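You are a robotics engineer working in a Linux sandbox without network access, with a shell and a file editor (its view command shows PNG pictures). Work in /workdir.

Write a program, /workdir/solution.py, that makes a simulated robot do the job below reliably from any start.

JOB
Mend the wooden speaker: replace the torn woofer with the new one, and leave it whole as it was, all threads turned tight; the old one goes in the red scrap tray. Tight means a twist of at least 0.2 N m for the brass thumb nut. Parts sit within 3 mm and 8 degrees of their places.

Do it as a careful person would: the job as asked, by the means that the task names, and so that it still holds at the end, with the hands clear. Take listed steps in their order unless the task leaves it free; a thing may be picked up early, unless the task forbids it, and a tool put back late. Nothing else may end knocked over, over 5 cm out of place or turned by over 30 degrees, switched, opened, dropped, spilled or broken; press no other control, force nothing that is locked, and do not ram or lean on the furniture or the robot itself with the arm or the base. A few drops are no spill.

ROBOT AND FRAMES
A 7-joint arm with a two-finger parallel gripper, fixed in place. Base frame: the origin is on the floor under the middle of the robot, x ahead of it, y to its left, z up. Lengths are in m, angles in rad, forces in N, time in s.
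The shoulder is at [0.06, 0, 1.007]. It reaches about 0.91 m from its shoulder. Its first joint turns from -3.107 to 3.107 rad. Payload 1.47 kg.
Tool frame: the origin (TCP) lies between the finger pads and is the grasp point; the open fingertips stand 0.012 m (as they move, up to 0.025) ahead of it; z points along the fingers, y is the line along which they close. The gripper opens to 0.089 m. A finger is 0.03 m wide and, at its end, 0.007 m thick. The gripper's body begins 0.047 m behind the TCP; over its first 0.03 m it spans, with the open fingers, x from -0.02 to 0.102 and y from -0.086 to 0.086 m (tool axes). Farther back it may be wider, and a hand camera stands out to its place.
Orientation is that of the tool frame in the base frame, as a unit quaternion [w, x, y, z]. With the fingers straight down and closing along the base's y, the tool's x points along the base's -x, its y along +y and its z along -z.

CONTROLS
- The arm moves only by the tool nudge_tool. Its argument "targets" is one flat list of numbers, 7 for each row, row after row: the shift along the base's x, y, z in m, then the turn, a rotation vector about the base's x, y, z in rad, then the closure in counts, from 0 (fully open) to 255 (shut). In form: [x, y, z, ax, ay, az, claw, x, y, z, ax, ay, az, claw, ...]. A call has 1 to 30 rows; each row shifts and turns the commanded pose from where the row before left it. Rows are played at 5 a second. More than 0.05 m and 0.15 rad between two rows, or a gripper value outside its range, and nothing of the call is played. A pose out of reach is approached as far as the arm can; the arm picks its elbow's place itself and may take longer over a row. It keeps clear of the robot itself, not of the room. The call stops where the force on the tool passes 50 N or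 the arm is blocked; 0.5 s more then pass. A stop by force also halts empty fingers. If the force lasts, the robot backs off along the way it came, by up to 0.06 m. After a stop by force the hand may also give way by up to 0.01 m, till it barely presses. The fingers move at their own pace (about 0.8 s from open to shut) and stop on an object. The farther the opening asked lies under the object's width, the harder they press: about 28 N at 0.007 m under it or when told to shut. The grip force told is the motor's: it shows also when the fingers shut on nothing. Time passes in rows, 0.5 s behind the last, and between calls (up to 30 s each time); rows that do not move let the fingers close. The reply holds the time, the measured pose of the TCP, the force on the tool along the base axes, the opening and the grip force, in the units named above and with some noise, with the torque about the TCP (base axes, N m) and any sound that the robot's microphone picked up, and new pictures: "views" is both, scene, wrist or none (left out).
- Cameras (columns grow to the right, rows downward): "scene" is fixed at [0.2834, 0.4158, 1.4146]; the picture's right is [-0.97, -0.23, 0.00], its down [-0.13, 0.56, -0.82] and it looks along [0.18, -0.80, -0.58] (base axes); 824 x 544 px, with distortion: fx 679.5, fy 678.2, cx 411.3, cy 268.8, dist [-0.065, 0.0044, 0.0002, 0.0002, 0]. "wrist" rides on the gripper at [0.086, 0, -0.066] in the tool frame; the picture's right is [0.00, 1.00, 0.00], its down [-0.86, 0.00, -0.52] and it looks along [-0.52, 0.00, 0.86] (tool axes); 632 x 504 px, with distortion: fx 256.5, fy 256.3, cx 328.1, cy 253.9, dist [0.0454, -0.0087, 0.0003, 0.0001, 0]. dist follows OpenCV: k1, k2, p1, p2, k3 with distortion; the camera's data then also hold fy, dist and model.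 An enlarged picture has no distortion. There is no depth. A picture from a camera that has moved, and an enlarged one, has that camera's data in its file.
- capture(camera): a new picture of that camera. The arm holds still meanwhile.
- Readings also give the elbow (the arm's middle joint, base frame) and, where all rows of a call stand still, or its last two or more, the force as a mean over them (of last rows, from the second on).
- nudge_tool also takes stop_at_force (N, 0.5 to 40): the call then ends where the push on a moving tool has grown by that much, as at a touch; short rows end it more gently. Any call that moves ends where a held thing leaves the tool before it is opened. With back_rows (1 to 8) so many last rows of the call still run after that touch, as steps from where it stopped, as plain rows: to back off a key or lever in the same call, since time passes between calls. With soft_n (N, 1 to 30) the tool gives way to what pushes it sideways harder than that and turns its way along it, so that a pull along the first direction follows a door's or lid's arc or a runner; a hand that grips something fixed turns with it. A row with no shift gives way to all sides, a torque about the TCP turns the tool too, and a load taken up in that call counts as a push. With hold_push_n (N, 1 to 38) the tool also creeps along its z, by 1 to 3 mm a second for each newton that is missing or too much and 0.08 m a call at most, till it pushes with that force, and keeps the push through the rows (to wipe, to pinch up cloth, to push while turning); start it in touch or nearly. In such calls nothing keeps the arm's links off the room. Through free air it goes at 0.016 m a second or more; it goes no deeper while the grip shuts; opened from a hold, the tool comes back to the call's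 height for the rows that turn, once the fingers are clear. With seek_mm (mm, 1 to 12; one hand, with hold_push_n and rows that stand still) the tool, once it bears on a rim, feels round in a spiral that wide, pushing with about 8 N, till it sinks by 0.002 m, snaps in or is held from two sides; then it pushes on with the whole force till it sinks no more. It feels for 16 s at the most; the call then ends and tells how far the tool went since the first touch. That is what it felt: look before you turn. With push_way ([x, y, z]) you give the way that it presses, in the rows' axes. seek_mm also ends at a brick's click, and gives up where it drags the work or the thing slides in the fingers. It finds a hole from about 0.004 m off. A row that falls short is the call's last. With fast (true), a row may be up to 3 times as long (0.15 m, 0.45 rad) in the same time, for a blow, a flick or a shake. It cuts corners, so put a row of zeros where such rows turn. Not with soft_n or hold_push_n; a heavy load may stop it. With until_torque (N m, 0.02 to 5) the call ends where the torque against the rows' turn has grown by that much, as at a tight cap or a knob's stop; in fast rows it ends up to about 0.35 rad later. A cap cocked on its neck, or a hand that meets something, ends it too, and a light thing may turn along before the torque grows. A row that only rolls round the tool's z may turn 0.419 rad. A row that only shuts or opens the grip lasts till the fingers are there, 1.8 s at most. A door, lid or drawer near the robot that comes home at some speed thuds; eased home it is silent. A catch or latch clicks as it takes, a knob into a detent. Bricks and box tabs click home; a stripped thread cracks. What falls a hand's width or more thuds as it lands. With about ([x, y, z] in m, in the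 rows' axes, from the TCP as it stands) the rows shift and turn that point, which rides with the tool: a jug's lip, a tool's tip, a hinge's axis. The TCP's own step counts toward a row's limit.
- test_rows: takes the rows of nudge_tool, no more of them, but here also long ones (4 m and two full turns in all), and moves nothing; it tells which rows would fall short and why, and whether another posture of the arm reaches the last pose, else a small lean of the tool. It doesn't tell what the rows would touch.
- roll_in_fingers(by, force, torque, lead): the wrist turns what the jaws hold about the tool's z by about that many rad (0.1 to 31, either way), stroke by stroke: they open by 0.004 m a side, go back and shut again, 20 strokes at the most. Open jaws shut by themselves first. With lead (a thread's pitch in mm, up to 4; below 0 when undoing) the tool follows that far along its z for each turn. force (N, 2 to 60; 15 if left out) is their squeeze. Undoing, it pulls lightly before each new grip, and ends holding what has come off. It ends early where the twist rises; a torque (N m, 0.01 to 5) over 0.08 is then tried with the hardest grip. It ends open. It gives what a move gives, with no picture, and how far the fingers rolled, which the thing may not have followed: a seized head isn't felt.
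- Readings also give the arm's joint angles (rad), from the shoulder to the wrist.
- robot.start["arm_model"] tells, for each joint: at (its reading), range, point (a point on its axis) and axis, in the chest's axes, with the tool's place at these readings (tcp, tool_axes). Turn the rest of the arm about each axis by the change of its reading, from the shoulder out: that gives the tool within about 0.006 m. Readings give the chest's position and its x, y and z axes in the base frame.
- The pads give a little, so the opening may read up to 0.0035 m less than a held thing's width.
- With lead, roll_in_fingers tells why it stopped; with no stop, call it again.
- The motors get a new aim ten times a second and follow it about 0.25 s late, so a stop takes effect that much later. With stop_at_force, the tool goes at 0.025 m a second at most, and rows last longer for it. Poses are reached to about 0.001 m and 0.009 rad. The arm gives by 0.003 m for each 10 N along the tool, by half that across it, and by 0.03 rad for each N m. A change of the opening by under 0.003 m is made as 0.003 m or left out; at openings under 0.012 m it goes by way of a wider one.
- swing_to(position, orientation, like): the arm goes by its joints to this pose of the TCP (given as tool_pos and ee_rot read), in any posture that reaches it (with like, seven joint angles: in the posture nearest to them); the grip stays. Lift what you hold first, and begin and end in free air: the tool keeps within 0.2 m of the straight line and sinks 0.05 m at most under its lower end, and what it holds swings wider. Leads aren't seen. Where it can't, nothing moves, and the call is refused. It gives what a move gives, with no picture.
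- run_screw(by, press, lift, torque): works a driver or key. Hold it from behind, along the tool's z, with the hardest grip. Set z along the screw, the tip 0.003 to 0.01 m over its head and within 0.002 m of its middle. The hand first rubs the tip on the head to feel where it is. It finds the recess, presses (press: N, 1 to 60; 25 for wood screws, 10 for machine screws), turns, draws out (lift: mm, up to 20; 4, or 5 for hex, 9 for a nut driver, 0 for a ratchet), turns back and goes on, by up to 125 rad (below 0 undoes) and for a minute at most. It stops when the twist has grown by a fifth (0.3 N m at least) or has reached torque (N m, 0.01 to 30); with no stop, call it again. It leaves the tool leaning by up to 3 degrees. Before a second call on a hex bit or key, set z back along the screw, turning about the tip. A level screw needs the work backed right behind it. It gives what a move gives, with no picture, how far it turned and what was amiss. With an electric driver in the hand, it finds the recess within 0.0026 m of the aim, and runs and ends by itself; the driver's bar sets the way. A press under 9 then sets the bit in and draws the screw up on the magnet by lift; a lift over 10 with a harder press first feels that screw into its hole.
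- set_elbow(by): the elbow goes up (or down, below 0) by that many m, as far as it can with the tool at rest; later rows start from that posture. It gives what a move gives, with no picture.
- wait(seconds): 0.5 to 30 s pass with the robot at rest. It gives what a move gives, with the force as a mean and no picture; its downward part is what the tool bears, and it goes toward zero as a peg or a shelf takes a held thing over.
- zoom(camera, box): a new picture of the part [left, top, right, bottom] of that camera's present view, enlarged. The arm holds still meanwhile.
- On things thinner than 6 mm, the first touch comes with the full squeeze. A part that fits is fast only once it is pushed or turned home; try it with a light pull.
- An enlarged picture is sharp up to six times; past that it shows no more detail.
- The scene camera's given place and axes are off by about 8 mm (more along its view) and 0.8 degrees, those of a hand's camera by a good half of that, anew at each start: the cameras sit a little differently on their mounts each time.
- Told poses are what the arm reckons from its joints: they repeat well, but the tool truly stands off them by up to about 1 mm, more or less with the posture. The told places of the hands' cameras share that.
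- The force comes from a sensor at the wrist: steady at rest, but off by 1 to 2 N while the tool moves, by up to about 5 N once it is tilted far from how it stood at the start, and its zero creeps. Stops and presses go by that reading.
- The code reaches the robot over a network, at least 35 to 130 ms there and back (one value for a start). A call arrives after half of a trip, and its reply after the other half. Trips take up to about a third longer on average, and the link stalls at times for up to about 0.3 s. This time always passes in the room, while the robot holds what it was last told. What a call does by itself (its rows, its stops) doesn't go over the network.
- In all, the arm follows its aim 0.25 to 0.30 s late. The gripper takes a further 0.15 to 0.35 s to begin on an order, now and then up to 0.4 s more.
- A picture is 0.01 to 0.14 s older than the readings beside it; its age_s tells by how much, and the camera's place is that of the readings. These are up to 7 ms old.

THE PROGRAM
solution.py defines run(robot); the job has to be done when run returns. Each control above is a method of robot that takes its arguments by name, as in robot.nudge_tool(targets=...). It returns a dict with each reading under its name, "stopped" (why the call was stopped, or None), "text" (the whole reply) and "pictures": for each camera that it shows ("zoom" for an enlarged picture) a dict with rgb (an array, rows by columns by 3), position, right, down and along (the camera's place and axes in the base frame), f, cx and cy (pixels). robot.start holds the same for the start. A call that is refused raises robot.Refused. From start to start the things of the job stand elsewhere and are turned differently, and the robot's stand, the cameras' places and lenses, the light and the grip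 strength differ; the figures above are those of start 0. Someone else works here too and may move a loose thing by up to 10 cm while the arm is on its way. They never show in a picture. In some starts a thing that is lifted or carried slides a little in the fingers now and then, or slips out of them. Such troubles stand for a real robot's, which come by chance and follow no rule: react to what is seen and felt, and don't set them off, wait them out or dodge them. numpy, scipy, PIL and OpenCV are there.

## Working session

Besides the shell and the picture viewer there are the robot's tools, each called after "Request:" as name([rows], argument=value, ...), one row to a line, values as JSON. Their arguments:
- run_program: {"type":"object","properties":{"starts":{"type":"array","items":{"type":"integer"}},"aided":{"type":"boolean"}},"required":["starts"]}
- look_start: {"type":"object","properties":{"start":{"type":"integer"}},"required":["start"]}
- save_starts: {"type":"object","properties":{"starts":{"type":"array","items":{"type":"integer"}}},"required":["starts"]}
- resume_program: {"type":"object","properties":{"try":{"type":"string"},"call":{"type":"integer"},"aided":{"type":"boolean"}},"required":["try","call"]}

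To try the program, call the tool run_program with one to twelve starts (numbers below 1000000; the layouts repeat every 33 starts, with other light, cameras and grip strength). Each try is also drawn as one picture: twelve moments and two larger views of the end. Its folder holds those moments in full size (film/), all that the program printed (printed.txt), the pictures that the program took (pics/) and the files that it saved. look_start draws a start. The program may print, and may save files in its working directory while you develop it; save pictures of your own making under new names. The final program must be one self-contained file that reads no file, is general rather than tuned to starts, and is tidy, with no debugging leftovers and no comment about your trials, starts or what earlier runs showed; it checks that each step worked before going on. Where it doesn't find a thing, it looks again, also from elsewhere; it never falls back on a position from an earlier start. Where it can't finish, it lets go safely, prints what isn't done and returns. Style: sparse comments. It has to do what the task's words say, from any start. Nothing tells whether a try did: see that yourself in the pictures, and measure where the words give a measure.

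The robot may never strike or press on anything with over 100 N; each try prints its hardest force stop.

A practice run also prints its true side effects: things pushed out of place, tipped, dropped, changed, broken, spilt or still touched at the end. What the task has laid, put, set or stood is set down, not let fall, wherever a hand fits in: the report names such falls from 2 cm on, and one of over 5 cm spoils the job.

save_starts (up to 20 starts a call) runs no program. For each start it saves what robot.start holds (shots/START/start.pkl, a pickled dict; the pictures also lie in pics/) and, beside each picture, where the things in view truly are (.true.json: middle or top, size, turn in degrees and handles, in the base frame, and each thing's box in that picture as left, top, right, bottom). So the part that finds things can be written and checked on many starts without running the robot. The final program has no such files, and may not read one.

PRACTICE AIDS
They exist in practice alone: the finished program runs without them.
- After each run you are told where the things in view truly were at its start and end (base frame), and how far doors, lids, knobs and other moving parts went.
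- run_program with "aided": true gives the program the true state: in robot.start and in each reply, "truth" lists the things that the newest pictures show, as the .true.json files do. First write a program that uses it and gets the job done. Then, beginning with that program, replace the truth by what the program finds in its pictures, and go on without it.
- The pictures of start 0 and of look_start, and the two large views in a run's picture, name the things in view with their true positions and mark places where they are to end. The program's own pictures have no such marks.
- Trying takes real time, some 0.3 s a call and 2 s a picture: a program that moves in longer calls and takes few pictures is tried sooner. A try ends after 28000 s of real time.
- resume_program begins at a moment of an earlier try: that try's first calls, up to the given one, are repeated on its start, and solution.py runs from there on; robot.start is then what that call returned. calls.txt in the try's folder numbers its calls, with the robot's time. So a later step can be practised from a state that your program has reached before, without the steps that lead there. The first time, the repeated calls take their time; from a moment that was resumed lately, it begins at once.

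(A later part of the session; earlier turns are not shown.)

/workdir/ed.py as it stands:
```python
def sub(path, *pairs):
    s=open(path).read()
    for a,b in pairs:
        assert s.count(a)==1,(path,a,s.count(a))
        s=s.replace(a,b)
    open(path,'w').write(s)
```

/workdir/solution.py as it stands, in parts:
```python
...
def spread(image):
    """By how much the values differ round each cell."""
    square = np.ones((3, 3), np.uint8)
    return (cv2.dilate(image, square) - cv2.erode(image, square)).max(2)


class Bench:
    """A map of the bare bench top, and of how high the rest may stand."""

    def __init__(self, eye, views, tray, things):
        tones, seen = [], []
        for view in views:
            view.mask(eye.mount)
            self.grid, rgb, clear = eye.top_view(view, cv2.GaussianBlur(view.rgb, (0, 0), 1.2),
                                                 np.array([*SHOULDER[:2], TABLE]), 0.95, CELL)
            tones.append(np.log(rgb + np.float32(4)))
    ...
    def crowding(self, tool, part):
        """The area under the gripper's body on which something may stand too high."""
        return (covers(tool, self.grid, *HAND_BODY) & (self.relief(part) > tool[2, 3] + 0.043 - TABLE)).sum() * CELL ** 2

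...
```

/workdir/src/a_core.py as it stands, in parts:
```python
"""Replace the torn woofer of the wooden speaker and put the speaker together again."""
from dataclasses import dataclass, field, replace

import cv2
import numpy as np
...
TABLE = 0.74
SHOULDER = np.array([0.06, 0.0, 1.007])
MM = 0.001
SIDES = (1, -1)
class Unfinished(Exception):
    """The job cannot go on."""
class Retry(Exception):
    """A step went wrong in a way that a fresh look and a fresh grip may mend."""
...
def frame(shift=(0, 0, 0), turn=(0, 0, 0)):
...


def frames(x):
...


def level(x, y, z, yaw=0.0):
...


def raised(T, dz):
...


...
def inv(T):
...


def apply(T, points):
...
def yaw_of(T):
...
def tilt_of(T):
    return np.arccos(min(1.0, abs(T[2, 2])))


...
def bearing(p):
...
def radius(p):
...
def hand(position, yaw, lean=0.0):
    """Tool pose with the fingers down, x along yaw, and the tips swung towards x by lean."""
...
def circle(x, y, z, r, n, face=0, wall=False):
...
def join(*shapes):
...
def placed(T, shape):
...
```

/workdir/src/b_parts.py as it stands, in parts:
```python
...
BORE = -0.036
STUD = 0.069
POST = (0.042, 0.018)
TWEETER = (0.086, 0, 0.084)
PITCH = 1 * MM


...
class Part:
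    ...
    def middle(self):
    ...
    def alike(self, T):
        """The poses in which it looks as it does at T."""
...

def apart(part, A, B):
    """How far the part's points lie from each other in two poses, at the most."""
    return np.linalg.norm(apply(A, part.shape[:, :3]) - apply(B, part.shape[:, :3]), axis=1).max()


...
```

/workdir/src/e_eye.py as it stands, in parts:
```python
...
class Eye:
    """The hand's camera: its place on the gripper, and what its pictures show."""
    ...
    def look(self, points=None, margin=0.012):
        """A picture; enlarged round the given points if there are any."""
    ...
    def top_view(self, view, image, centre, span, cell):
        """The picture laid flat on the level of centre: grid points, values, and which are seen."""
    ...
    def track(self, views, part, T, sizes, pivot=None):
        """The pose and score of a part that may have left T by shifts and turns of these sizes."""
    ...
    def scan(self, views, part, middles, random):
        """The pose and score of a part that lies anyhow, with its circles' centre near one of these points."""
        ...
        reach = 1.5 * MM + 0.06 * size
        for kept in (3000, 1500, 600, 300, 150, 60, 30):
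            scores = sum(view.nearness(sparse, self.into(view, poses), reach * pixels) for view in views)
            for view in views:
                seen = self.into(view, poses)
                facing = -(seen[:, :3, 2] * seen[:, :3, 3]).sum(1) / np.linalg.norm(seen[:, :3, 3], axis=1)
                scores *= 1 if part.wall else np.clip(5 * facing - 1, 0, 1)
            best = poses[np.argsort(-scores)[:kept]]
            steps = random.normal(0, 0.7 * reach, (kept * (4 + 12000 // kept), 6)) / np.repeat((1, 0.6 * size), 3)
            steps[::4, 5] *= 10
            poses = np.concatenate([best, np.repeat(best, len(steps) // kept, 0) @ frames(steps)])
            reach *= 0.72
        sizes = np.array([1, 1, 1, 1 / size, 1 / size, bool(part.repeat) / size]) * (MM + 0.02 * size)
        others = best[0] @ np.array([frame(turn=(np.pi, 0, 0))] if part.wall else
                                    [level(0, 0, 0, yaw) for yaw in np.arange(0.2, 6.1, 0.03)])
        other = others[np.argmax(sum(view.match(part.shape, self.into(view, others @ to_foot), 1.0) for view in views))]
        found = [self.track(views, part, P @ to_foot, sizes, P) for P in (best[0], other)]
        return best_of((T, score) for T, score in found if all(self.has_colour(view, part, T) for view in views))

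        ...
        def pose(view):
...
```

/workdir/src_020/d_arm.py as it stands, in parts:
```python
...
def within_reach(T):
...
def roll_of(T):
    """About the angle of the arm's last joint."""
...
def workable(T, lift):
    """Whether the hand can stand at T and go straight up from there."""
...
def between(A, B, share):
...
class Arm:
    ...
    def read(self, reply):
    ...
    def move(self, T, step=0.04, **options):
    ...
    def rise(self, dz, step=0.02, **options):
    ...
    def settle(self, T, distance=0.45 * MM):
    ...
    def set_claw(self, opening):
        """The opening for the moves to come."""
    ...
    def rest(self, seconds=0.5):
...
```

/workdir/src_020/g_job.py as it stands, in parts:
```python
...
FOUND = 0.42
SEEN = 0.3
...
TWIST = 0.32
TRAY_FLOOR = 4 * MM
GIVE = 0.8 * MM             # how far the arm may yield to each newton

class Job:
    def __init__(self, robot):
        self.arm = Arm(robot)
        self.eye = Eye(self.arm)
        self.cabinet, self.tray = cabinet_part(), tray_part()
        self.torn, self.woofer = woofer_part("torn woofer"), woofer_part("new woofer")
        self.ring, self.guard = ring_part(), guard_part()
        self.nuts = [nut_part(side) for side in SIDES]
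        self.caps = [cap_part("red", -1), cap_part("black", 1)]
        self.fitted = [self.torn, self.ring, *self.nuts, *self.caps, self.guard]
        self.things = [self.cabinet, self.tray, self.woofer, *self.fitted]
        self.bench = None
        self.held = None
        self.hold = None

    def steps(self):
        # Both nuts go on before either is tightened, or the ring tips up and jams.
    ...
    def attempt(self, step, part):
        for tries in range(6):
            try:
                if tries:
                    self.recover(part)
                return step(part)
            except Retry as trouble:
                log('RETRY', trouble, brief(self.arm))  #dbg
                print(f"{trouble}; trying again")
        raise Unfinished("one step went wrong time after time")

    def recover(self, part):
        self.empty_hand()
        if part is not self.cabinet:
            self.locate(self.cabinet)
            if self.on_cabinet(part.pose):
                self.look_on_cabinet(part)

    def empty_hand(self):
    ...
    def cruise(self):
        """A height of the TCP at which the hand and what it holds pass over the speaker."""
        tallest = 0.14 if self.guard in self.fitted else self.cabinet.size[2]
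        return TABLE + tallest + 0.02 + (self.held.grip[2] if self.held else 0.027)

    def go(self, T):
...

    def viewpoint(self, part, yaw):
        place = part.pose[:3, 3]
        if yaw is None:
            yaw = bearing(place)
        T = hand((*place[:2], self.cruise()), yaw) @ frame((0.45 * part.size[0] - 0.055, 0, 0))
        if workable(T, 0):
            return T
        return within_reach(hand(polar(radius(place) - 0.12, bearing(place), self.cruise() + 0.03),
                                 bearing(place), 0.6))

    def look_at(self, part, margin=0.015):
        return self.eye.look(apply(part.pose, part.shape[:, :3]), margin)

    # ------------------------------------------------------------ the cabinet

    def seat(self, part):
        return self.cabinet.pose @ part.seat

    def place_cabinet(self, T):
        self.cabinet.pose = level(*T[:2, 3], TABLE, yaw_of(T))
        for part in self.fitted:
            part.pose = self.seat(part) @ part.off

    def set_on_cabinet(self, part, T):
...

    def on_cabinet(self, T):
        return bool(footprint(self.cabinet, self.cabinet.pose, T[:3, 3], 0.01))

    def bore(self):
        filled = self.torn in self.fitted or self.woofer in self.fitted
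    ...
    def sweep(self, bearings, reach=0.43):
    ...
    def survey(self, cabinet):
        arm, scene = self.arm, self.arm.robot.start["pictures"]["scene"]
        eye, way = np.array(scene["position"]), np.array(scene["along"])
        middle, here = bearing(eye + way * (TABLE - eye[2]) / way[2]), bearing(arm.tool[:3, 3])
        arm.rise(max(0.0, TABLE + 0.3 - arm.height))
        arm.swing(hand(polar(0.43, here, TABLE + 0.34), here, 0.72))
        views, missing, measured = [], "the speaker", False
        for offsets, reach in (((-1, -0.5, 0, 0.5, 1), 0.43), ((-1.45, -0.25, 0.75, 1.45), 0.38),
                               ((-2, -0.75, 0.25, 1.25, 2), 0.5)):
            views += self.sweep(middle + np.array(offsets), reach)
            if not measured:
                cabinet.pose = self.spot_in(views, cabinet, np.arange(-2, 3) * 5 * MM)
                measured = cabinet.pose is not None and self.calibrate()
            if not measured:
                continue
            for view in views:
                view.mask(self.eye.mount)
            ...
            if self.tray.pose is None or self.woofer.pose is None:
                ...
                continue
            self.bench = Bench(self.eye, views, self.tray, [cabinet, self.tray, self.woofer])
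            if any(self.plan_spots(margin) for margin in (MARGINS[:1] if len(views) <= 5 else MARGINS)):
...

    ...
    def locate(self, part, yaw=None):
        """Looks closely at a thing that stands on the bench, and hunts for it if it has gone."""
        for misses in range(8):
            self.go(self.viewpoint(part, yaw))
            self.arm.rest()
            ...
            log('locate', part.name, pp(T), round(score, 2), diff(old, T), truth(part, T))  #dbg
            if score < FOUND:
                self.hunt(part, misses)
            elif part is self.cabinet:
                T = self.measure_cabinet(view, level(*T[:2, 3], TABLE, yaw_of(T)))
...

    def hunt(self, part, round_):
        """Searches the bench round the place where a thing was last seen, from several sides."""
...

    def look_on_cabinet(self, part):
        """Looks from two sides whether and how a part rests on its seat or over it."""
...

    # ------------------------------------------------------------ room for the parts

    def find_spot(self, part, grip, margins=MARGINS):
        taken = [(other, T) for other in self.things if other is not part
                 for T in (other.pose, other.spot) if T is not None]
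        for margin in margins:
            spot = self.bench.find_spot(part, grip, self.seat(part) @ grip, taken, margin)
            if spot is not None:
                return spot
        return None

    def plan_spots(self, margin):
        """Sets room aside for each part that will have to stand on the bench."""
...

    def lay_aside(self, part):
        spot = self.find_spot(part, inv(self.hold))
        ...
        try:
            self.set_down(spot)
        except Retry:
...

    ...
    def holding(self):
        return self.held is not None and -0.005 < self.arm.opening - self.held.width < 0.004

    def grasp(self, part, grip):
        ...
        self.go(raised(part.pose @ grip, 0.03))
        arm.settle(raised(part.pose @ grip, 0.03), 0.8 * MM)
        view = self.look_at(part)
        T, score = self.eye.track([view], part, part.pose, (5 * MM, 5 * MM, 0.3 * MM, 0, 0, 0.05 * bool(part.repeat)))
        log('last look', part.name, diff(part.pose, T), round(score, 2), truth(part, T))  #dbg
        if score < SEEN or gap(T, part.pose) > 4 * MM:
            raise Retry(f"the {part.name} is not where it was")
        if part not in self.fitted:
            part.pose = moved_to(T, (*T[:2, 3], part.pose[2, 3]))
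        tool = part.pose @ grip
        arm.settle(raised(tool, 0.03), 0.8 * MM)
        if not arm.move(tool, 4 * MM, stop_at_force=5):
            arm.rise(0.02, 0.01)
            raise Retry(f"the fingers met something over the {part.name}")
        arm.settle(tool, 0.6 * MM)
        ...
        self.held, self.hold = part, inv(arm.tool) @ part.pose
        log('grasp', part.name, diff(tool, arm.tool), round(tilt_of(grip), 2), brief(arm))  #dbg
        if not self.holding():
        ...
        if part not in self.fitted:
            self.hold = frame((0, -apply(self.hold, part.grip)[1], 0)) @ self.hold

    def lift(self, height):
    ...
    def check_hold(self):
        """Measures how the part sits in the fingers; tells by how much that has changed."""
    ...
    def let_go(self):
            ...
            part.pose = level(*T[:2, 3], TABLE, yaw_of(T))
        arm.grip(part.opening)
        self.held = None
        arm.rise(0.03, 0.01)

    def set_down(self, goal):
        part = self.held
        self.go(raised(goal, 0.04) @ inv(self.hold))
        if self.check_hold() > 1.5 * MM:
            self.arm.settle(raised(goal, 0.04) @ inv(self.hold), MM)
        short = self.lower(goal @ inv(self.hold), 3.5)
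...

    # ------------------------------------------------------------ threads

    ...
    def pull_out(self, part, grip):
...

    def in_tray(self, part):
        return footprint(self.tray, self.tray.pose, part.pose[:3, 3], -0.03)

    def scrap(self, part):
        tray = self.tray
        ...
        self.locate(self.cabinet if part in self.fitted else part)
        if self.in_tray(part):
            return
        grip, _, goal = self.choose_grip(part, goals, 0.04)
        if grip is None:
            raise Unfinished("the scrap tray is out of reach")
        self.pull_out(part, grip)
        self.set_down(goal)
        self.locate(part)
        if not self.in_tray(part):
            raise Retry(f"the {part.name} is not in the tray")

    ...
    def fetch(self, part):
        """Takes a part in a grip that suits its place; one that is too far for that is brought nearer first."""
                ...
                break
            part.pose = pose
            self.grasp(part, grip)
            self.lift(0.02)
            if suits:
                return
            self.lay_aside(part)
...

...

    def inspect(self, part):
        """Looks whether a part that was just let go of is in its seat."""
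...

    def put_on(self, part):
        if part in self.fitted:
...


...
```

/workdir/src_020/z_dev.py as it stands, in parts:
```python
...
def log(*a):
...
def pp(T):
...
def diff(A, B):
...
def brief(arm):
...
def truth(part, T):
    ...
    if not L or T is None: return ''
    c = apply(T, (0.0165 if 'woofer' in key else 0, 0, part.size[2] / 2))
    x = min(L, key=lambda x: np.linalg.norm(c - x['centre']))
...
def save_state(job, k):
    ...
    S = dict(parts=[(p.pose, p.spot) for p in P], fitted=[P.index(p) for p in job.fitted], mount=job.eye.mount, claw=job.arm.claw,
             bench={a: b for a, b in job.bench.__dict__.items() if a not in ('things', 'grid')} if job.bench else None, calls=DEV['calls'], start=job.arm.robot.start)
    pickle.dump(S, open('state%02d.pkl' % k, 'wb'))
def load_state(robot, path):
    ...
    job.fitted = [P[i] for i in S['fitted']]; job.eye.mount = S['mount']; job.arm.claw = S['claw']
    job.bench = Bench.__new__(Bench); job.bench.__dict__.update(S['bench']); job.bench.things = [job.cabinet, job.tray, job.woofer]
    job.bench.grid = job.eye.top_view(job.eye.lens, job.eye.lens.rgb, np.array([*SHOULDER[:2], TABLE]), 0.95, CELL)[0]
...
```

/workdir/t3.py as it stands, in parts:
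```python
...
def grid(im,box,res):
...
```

```bash
cd /workdir && cat > src/f_bench.py <<'EOF'


# ---------------------------------------------------------------- room on the benches

CELL = 5 * MM
HAND_BODY = (-0.04, 0.13, 0.06)
GREEN_MAT = (-0.333, -0.13)
MARGINS = (0.02, 0.012, 0.006)


def covers(T, points, back, front, side):
    local = apply(inv(level(*T[:3, 3], yaw_of(T))), points)
    return (local[..., 0] > back) & (local[..., 0] < front) & (abs(local[..., 1]) < side)


def footprint(part, T, points, margin):
    return covers(T, points, -part.size[0] - margin, part.size[0] + margin, part.size[1] + margin)


def hand_points(opening):
    """Points on the fingers, the gripper's body and the wrist, in the tool frame."""
    finger = ((0, 0.025), (0.004, 0.025), (0.008, 0.025), (0.011, 0), (0.02, -0.015), (0.034, -0.035))
    return np.array([*[(x, side * (opening / 2 + y), z) for x in np.linspace(-0.015, 0.015, 7)
                       for y, z in finger for side in SIDES],
                     *[(x, y, -0.047) for x in np.linspace(-0.022, 0.115, 8) for y in np.linspace(-0.06, 0.06, 7)],
                     *join(*[circle(0, 0, z, 0.045, 12) for z in (-0.09, -0.13, -0.17, -0.21)])[:, :3]])


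def spread(image):
    """By how much the values differ round each cell."""
    square = np.ones((3, 3), np.uint8)
    return (cv2.dilate(image, square) - cv2.erode(image, square)).max(2)


def hull(cells, shape):
    inside = np.zeros(shape, np.uint8)
    if len(cells):
        cv2.fillConvexPoly(inside, cv2.convexHull(cells[:, ::-1].astype(np.int32)), 1)
    return inside > 0


class Bench:
    """A map of the bare bench top, and of how high the rest may stand."""

    def __init__(self, eye, views, cabinet, tray, things):
        self.eye, self.cabinet, self.tray, self.things = eye, cabinet, tray, things
        tones, seen = self.flatten(views)
        around = footprint(tray, tray.pose, self.grid, 0.05) & ~footprint(tray, tray.pose, self.grid, 0.015)
        self.wood = np.median(-np.diff(tones[seen & around]), 0)
        votes = self.votes(tones, seen)
        labels, _ = ndimage.label(ndimage.binary_opening(votes > 0.45 * seen.sum(0), iterations=2))
        self.bare = (labels > 0) & (np.bincount(labels.ravel())[labels] * CELL ** 2 > 0.008)
        cells = np.argwhere(self.bare)
        self.top = hull(cells, self.bare.shape)
        self.was_bare = self.top & (votes > 0)

        behind = hull(np.vstack([cells, 4 * cells - 3 * (len(self.bare) // 2)]), self.bare.shape)
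        self.heights = 0.3 * ndimage.binary_opening(behind & ~self.bare & seen.any(0), iterations=2)
        self.heights[self.occupied(None, 0.04)] = 0

    def flatten(self, views):
        tones, seen = [], []
        for view in views:
            view.mask(self.eye.mount)
            self.grid, rgb, clear = self.eye.top_view(view, cv2.GaussianBlur(view.rgb, (0, 0), 1.2),
                                                      np.array([*SHOULDER[:2], TABLE]), 0.95, CELL)
            tones.append(np.log(rgb + np.float32(4)))
            seen.append(clear)
        return np.array(tones), np.array(seen)

    def votes(self, tones, seen):
        """In how many pictures a cell has the bench's colour, or lies in light or shade with no edge between."""
        votes = 0
        for tone, clear in zip(tones, seen):
            hue = -np.diff(tone)
            off = np.minimum(*[np.linalg.norm(hue - known, axis=2) for known in (self.wood, self.wood + GREEN_MAT)])
            plain = clear & (off < 0.07) & (tone.max(2) < np.log(250))
            smooth = ndimage.binary_opening(clear & (off < 0.25) & (spread(tone) < 0.17) & (spread(hue) < 0.07),
                                            iterations=2)
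            votes += plain | ndimage.binary_propagation(ndimage.binary_erosion(plain & smooth, iterations=3),
                                                        mask=smooth)
        return votes

    def cells(self, points):
        index = np.round((points[..., :2] - self.grid[0, 0, :2]) / CELL).astype(int)
        return tuple(np.moveaxis(np.clip(index, 0, len(self.grid) - 1), -1, 0)[::-1])

    def occupied(self, without, margin):
        return np.any([footprint(thing, thing.pose, self.grid, margin)
                       for thing in self.things if thing is not without], 0)

    def relief(self, without):
        """Heights with each thing taken as a block."""
        heights = self.heights.copy()
        for thing in self.things:
            if thing is not without:
                here = footprint(thing, thing.pose, self.grid, 0.005)
                heights[here] = np.maximum(heights[here], thing.size[2])
        return heights

    def terrain(self, without):
        """The height over the floor of the known things' surfaces, in more detail."""
        cabinet, tray = self.cabinet, self.tray
        heights = TABLE + TRAY_FLOOR * footprint(tray, tray.pose, self.grid, 0)
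        heights[footprint(cabinet, cabinet.pose, self.grid, 0.002)] = TABLE + 0.082
        heights[np.linalg.norm(self.grid - apply(cabinet.pose, (BORE, 0, 0)), axis=2) < 0.036] = TABLE + 0.066
        tops = [placed(cabinet.pose, circle(x, side * y, z, r, 8)) for x, y, z, r in PEGS for side in SIDES]
        for thing in self.things:
            if thing is not without:
                knob = [circle(*thing.grip[:2], thing.size[2], share * thing.width, 16) for share in (0.15, 0.45)]
                tops.append(placed(thing.pose, join(thing.shape, *knob) if thing.width else thing.shape))
        tops = join(*tops)
        np.maximum.at(heights, self.cells(tops), tops[:, 2])
        return heights

    def clash(self, tools, opening, part):
        """For each tool pose: by how many mm the hand is in known things, plus a price for unknown ones."""
        points = hand_points(opening) @ np.swapaxes(tools[:, :3, :3], 1, 2) + tools[:, None, :3, 3]
        cells, z = self.cells(points), points[..., 2] - MM
        return (np.maximum(self.terrain(part)[cells] - z, 0).max(1) / MM
                + 10 * (TABLE + self.heights[cells] > np.maximum(z, TABLE)).mean(1))

    def bar(self, part, T):
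        self.bare &= ~footprint(part, T, self.grid, 0.02)

    def crowding(self, tool, part):
        """The area under the gripper's body on which something may stand too high."""
        high = TABLE + self.relief(part) > tool[2, 3] + 0.043
        return (covers(tool, self.grid, *HAND_BODY) & high).sum() * CELL ** 2

    def find_spot(self, part, grip, near, margin):
        """A pose for a part on bare bench, with room for the hand."""
        busy = ~self.bare | self.occupied(part, 0.012)
        for other in self.things:
            if other is not part and other.spot is not None:
                busy |= footprint(other, other.spot, self.grid, 0.012)
        high = self.relief(part) > grip[2, 3] + 0.043
        half, spots = len(self.grid) // 2, []
        patch = self.grid[half - 45:half + 46, half - 45:half + 46] - self.grid[half, half]
        for yaw in np.arange(0, 2 * np.pi, np.pi / 18):
            T = level(0, 0, 0, yaw)
            base = footprint(part, T, patch, margin) | covers(T @ grip, patch, -0.018 - margin, 0.018 + margin,
                                                              part.opening / 2 + 0.012 + margin)
            blocked = sum(cv2.filter2D(np.float32(area), -1, np.float32(kernel))
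                          for area, kernel in ((busy, base), (high, covers(T @ grip, patch, *HAND_BODY))))
            places = self.grid[(blocked < 0.5) & (radius(self.grid) < 0.69)]
            spots.append(frames(np.hstack([places, 0 * places])) @ T)
        spots = np.concatenate(spots)
        spots = spots[workable(spots @ grip, 0.1)]
        if not len(spots):
            return None
        roll = roll_of(spots @ grip)
        cost = (np.linalg.norm(spots[:, :2, 3] - near[:2, 3], axis=1) + 0.03 * abs(roll - roll_of(near))
                + 0.5 * tilt_of(grip) ** 2 * abs(roll))
        best = np.argsort(cost)[:8000]
        clash = self.clash(raised(spots[best] @ grip, 2 * MM), part.opening, part)
        return spots[best[np.argmin(cost[best] + 0.3 * clash)]]

    def suspects(self, views, part, last, span):
        """Where a lost part may be: first new patches on the bench, then what is not plainly bare."""
        tones, seen = self.flatten(views)
        covered = self.top & (self.votes(tones, seen) == 0) & (radius(self.grid) < 0.95)
        new = covered & self.was_bare & seen.any(0) & ~self.occupied(part, 0.004)
        labels, count = ndimage.label(ndimage.binary_opening(new, np.ones((2, 2))))
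        patches = [self.grid[labels == label + 1].mean(0) for label in range(count)]
        step = int(1.7 * span / CELL)
        tiles = self.grid[::step, ::step][ndimage.uniform_filter(1.0 * covered, step)[::step, ::step] > 0.05]
        return [place for places, most in ((patches, 12), (tiles, 24))
                for place in sorted(places, key=lambda place: np.linalg.norm((place - last)[:2]))[:most]]

    def resting_places(self, part, place, span, random):
        """Random points round a place at which a part's middle could be."""
        points = random.uniform((-span, -span, 0.003), (span, span, 0.16), (600000, 3)) + (*place[:2], TABLE)
        if part.wall:
            points = points[points[:, 2] < TABLE + self.relief(part)[self.cells(points)] + 0.02]
        else:
            points[::4, 2] = TABLE + part.middle()[2]
        points = points[points[:, 2] > self.terrain(part)[self.cells(points)] - 0.016]
        # Round things of the same size must not be taken for it.
        twins = [apply(self.cabinet.pose, (x, side * y, z)) for x, y, z, _ in PEGS[:2] for side in SIDES]
        twins += [apply(other.pose, (0, 0, other.size[2] - 0.008)) for other in self.things
                  if other is not part and other.width and (part.wall or other.size == part.size)]
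        for twin in twins:
            points = points[np.linalg.norm(points - twin, axis=1) > 0.9 * part.size[0] + 0.003]
        return points
EOF
python - <<'EOF'
from ed import sub
sub('src/b_parts.py',
("PITCH = 1 * MM\n","""PEGS = ((0.107, 0.072, 0.092, 0.005), (-0.107, 0.072, 0.092, 0.005),       # sockets, studs and posts:
        (BORE, STUD, 0.113, 0.002), (*POST, 0.098, 0.002))                  # x, y, top and radius
PITCH = 1 * MM
TRAY_FLOOR = 4 * MM
"""),
("""

def apart(""","""
    def odd_grips(self):
        \"\"\"Tool poses in the part's frame for when it lies anyhow, and the width that each one grips.\"\"\"
        if not self.wall:
            return [(T @ grip, self.width) for T in self.alike(np.eye(4)) for grip in self.grips()]
        grips, half = [], np.ptp(self.wall) / 2
        for depth, lean in product((0.008, 0.005, 0.0035), np.arange(-np.pi, np.pi, 0.1)):
            back = frame((0.005, 0, depth - 0.025 - half * abs(np.cos(lean))))
            grips += [(T @ hand(self.middle(), 0, lean) @ back, self.width) for T in self.alike(np.eye(4))]
            grips += [(level(0, 0, self.size[2] / 2, lean) @ frame((0, 0.026 * side - depth * side, 0),
                                                                   (side * np.pi / 2, 0, 0)), self.size[2])
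                      for side in SIDES]
        return grips


def apart("""))
sub('src/a_core.py',("from dataclasses import dataclass, field, replace\n","from dataclasses import dataclass, field, replace\nfrom itertools import product\n"),
("    return np.arccos(min(1.0, abs(T[2, 2])))","    return np.arccos(np.minimum(1.0, abs(T[..., 2, 2])))"))
sub('src/e_eye.py',
("""            steps = random.normal(0, 0.7 * reach, (kept * (4 + 12000 // kept), 6)) / np.repeat((1, 0.6 * size), 3)
            steps[::4, 5] *= 10
            poses = np.concatenate([best, np.repeat(best, len(steps) // kept, 0) @ frames(steps)])
""","""            poses = np.repeat(best, 4 + 12000 // kept, 0)
            steps = random.normal(0, 0.7 * reach, (len(poses), 6)) / np.repeat((1, 0.6 * size), 3)
            steps[::4, 5] *= 10
            poses = np.concatenate([best, poses @ frames(steps)])
"""))
s=open('src/g_job.py').read()
a=s.index("    def look_on_cabinet"); b=s.index("    # ------------------------------------------------------------ room for the parts")
s=s[:a]+s[b:]
a=s.index("    def find_spot"); b=s.index("    def plan_spots")
s=s[:a]+'''    def find_spot(self, part, grip, margins=MARGINS):
        for margin in margins:
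            spot = self.bench.find_spot(part, grip, self.seat(part) @ grip, margin)
            if spot is not None:
                return spot
        return None

'''+s[b:]
a=s.index("    def inspect"); b=s.index("    def put_on")
s=s[:a]+'''    def sits(self, part, views):
        seat = self.seat(part)
        sizes = (3 * MM, 3 * MM, 8 * MM, 0.08, 0.08, 0.05) if part.repeat else (0.3 * MM, 0.3 * MM, 0.012, 0, 0, 0)
        T, score = self.eye.track(views, part, seat, sizes)
        log('inspect', part.name, diff(seat, T), round(score, 2), round(apart(part, seat, T) * 1000, 1), truth(part, T))  #dbg
        return score > SEEN and apart(part, seat, T) < 2.6 * MM

    def inspect(self, part):
        """Looks whether a part that was just let go of is in its seat; in doubt, from more sides."""
        self.set_on_cabinet(part, self.seat(part))
        if not self.sits(part, [self.look_at(part)]):
            self.locate(self.cabinet)
            if not self.sits(part, self.look_round(part.pose[:3, 3], part.size[0])):
                raise Retry(f"the {part.name} does not sit right")

'''+s[b:]
a=s.index("    # ------------------------------------------------------------ threads")
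s=s[:a]+'''    # ------------------------------------------------------------ parts that have gone astray

    def seek(self, part):
        """Finds a part wherever and however it lies."""
        span = 0.05 if part.wall else 0.13
        last = part.pose[:3, 3]

        def places():
            yield last
            yield from self.bench.suspects(self.sweep(bearing(last) + np.arange(-2, 3) * 0.5), part, last, span)

        for place in places():
            T, score = self.examine(part, place, span)
            if score > SEEN - 0.05:
                T, score = self.examine(part, apply(T, part.middle()), 0.004 + 0.15 * part.size[0], T)
            if score > (SEEN if part.wall else FOUND):
                axis = T[:3, 2]
                upright = level(*T[:3, 3], np.arctan2(axis[1], axis[0])) @ frame(turn=(0, np.arccos(axis[2]), 0))
                part.pose = upright if part.wall else T
                return
        raise Unfinished(f"the {part.name} was not found")

    def examine(self, part, place, span, guess=None):
        if guess is None:
            middles = self.bench.resting_places(part, place, span, self.random)
            for decoy in self.decoys:
                middles = middles[np.linalg.norm(middles - decoy, axis=1) > 0.01]
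            place = (*place[:2], np.median(middles[:, 2]))
        else:
            middles = place + self.random.uniform(-span, span, (3000, 3))
        views = self.look_round(np.array(place), span + part.size[0])
        T, score = self.eye.scan(views, part, middles, self.random)
        log('examine', part.name, np.array(place) * 100, pp(T), T is not None and round(T[2, 2], 2), round(score, 2), truth(part, T))  #dbg
        return T, score

    def over_seat(self, part):
        """Counts a part as fitted if it has stayed on its seat or come back onto it."""
        off = min((inv(self.seat(part)) @ T for T in part.alike(part.pose)), key=lambda T: abs(yaw_of(T)))
        if part.wall and off[2, 2] > 0.97 and np.linalg.norm(off[:2, 3]) < 3 * MM:
            off = frame((0, 0, max(off[2, 3], 0)))
        if off[2, 3] < part.mesh and apart(part, off, frame((0, 0, off[2, 3]))) < min(3 * MM + 0.1 * part.mesh, part.size[0] / 3):
            self.set_on_cabinet(part, self.seat(part) @ off)
        elif part in self.fitted:
            self.fitted.remove(part)
        return part in self.fitted

    def odd_grip(self, part):
        """The tool pose and width for a part that lies anyhow: clear of things, and fit to stand it up."""
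        grips, widths = map(np.array, zip(*part.odd_grips()))
        tools = part.pose @ grips
        usable = workable(tools, 0.04) & (tools[:, 2, 2] < -0.4)
        grips, widths, tools = grips[usable], widths[usable], tools[usable]
        if not len(grips):
            raise Unfinished(f"the {part.name} lies out of reach")
        lean = np.arctan2(grips[:, 2, 0], -grips[:, 2, 2])
        left = np.where(widths == part.width, abs(lean - np.clip(lean, *LEANS)), 2.0)
        cost = 3 * left + tilt_of(tools) + 0.2 * abs(lean) + 40 * np.linalg.norm(grips[:, :3, 3] - part.middle(), axis=1)
        for width in set(widths):
            cost[widths == width] += 2 * self.bench.clash(tools[widths == width], width + SLACK, part)
        for tried in self.tried:
            cost += 3 * (np.linalg.norm((tools - tried)[:, :3, :3], axis=(1, 2)) < 0.6)
        best = np.argmin(cost)
        log('odd grip', pp(tools[best]), 'lean %.2f left %.2f w %.4f cost %.1f' % (lean[best], left[best], widths[best], cost[best]), self.bench.clash(tools[[best]], widths[best] + SLACK, part))  #dbg
        return tools[best], widths[best]

    def stand_up(self, part):
        """Moves a part to a free spot, turned as far upright as the hand can; tells whether that is enough."""
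        arm = self.arm
        tool, width = self.odd_grip(part)
        self.tried.append(tool)
        way = part.pose[:3, 2] if not part.wall else np.array([0, 0, 1.0])
        way = way - tool[:3, 1] * (way @ tool[:3, 1])
        arm.set_claw(width + SLACK)
        self.go(frame(0.035 * way) @ tool)
        arm.settle(frame(0.035 * way) @ tool, 0.8 * MM)
        try:
            self.close_on(part, tool, width)
        except Retry:
            if self.held and self.arm.opening < 3 * MM:
                self.decoys.append(apply(part.pose, part.middle()))
            raise
        if not arm.rise(0.03, 3 * MM, stop_at_force=9):
            self.let_go()
            raise Retry(f"the {part.name} is caught")
        self.tried.clear()
        lean = np.arctan2(self.hold[0, 2], -self.hold[2, 2])
        upright = not part.wall or width == part.width and LEANS[0] < lean < LEANS[1]
        if not upright:
            tool = hand((0, 0, 0), 0, np.clip(lean, *LEANS) * (width == part.width))
            points = apply(tool @ self.hold, part.solid[:, :3])
            self.hold = inv(tool) @ level(*points[:, :2].mean(0), points[:, 2].min())
        self.lay_aside(part, check=upright)
        return upright and (not part.wall or abs(lean) < 0.5)

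    def retrieve(self, part):
        """Sees to it that a part is on its seat, or else stands on a free spot of the bench."""
        for _ in range(6):
            self.seek(part)
            if self.over_seat(part):
                return
            guard = self.guard
            if part.wall and footprint(guard, guard.pose, part.pose[:3, 3], 0.01) and part.pose[2, 3] < TABLE + 0.03:
                self.fetch(guard)
                self.lay_aside(guard)
            elif self.stand_up(part):
                return
        raise Retry(f"the {part.name} does not stay upright")

'''+s[a:]
open('src/g_job.py','w').write(s)
sub('src/g_job.py',
("TRAY_FLOOR = 4 * MM\n",""),
("GIVE = 0.8 * MM ","LEANS = (-0.3, 1.15)        # how far the hand can lean as it puts a small part down\nSLACK = 0.012\nGIVE = 0.8 * MM "),
("""        self.held = None
        self.hold = None

""","""        self.held = self.hold = self.astray = None
        self.width = self.opening = 0.0
        self.tried, self.decoys = [], []
        self.random = np.random.default_rng(0)

"""),
("for tries in range(6):","for tries in range(8):"),
("""        self.empty_hand()
        if part is not self.cabinet:
            self.locate(self.cabinet)
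            if self.on_cabinet(part.pose):
                self.look_on_cabinet(part)
""","""        safe = self.holding() and part not in self.fitted and not self.astray
        self.astray = None if safe or part is self.cabinet else self.held or self.astray or part
        self.empty_hand()
        if self.bench:
            self.locate(self.cabinet)
        if self.astray:
            self.retrieve(self.astray)
        self.astray = None
"""),
("""        return TABLE + tallest + 0.02""","""        if self.astray:
            tallest += 1.2 * self.astray.size[0]
        return TABLE + tallest + 0.02"""),
("""    def viewpoint(self, part, yaw):
        place = part.pose[:3, 3]
        if yaw is None:
            yaw = bearing(place)
        T = hand((*place[:2], self.cruise()), yaw) @ frame((0.45 * part.size[0] - 0.055, 0, 0))
""","""    def viewpoint(self, place, size, yaw=None):
        T = hand((*place[:2], self.cruise()), bearing(place) if yaw is None else yaw)
        T = T @ frame((0.45 * min(size, 0.12) - 0.055, 0, 0))
"""),
("""    # ------------------------------------------------------------ the cabinet
""","""    def look_round(self, place, size):
        \"\"\"Three pictures of a place, from different sides.\"\"\"
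        views = []
        for x, y in ((-0.01, 0.08), (-0.01, -0.08), (0.06, 0)):
            self.go(within_reach(self.viewpoint(place, size) @ frame((x, y, 0))))
            self.arm.rest()
            views.append(self.eye.look(circle(*place, size, 12)[:, :3], 0.4 * size))
        return views

    # ------------------------------------------------------------ the cabinet
"""),
("""    def on_cabinet(self, T):
        return bool(footprint(self.cabinet, self.cabinet.pose, T[:3, 3], 0.01))

""",""),
("Bench(self.eye, views, self.tray, [cabinet, self.tray, self.woofer])","Bench(self.eye, views, cabinet, self.tray, self.things)"),
("self.go(self.viewpoint(part, yaw))","self.go(self.viewpoint(part.pose[:3, 3], part.size[0], yaw))"),
("""            if score < FOUND:
                self.hunt(part, misses)
""","""            if score < FOUND and part.width:
                raise Retry(f"the {part.name} is not where it was")
            if score < FOUND:
                self.hunt(part, misses)
"""),
("""    def lay_aside(self, part):""","""    def lay_aside(self, part, check=True):"""),
("self.set_down(spot)","self.set_down(spot, check)"),
("    def set_down(self, goal):","    def set_down(self, goal, check=True):"),
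("        if self.check_hold() > 1.5 * MM:\n            self.arm.settle","        if check and self.check_hold() > 1.5 * MM:\n            self.arm.settle"),
("self.arm.opening - self.held.width <","self.arm.opening - self.width <"),
("""        tool = part.pose @ grip
        arm.settle(raised(tool, 0.03), 0.8 * MM)
        if not arm.move(tool, 4 * MM, stop_at_force=5):
            arm.rise(0.02, 0.01)
""","""        arm.settle(raised(part.pose @ grip, 0.03), 0.8 * MM)
        self.close_on(part, part.pose @ grip, part.width)

    def close_on(self, part, tool, width):
        arm, start = self.arm, self.arm.tool
        self.width, self.opening = width, arm.opening
        if not arm.move(tool, 4 * MM, stop_at_force=5):
            arm.move(start, 0.01)
"""),
("round(tilt_of(grip), 2), brief(arm))","round(tilt_of(tool), 2), brief(arm))"),
("""            self.hold = frame((0, -apply(self.hold, part.grip)[1], 0)) @ self.hold
""","""            centre = (0, 0, part.size[2] / 2) if part.wall else part.grip
            self.hold = frame((0, -apply(self.hold, centre)[1], 0)) @ self.hold
"""),
("""        arm.grip(part.opening)
        self.held = None""","""        arm.grip(self.opening)
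        self.held = None"""),
("""    def in_tray(self, part):
        return footprint(self.tray, self.tray.pose, part.pose[:3, 3], -0.03)

""",""),
("""        if self.in_tray(part):
            return
        grip, _, goal = self.choose_grip""","""        grip, pose, goal = self.choose_grip"""),
("""        self.pull_out(part, grip)
        self.set_down(goal)
        self.locate(part)
        if not self.in_tray(part):""","""        part.pose = pose
        self.pull_out(part, grip)
        self.set_down(goal)
        self.locate(part)
        if not footprint(tray, tray.pose, part.pose[:3, 3], -0.03):"""))
sub('src/z_dev.py',
("if a not in ('things', 'grid')}","if a not in ('things', 'grid', 'eye', 'cabinet', 'tray')}"),
("job.bench.things = [job.cabinet, job.tray, job.woofer]","job.bench.things, job.bench.eye, job.bench.cabinet, job.bench.tray = job.things, job.eye, job.cabinet, job.tray"),
("    c = apply(T, (0.0165","    c = apply(T, (0.0165"))
EOF
./build.sh dev None; grep -n "on_cabinet\|look_on" src/g_job.py
```

```text
1774 solution.py
134:    def set_on_cabinet(self, part, T):
479:            self.set_on_cabinet(part, self.seat(part) @ off)
702:        self.set_on_cabinet(part, self.seat(part))
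714:        self.set_on_cabinet(part, self.seat(part))
```

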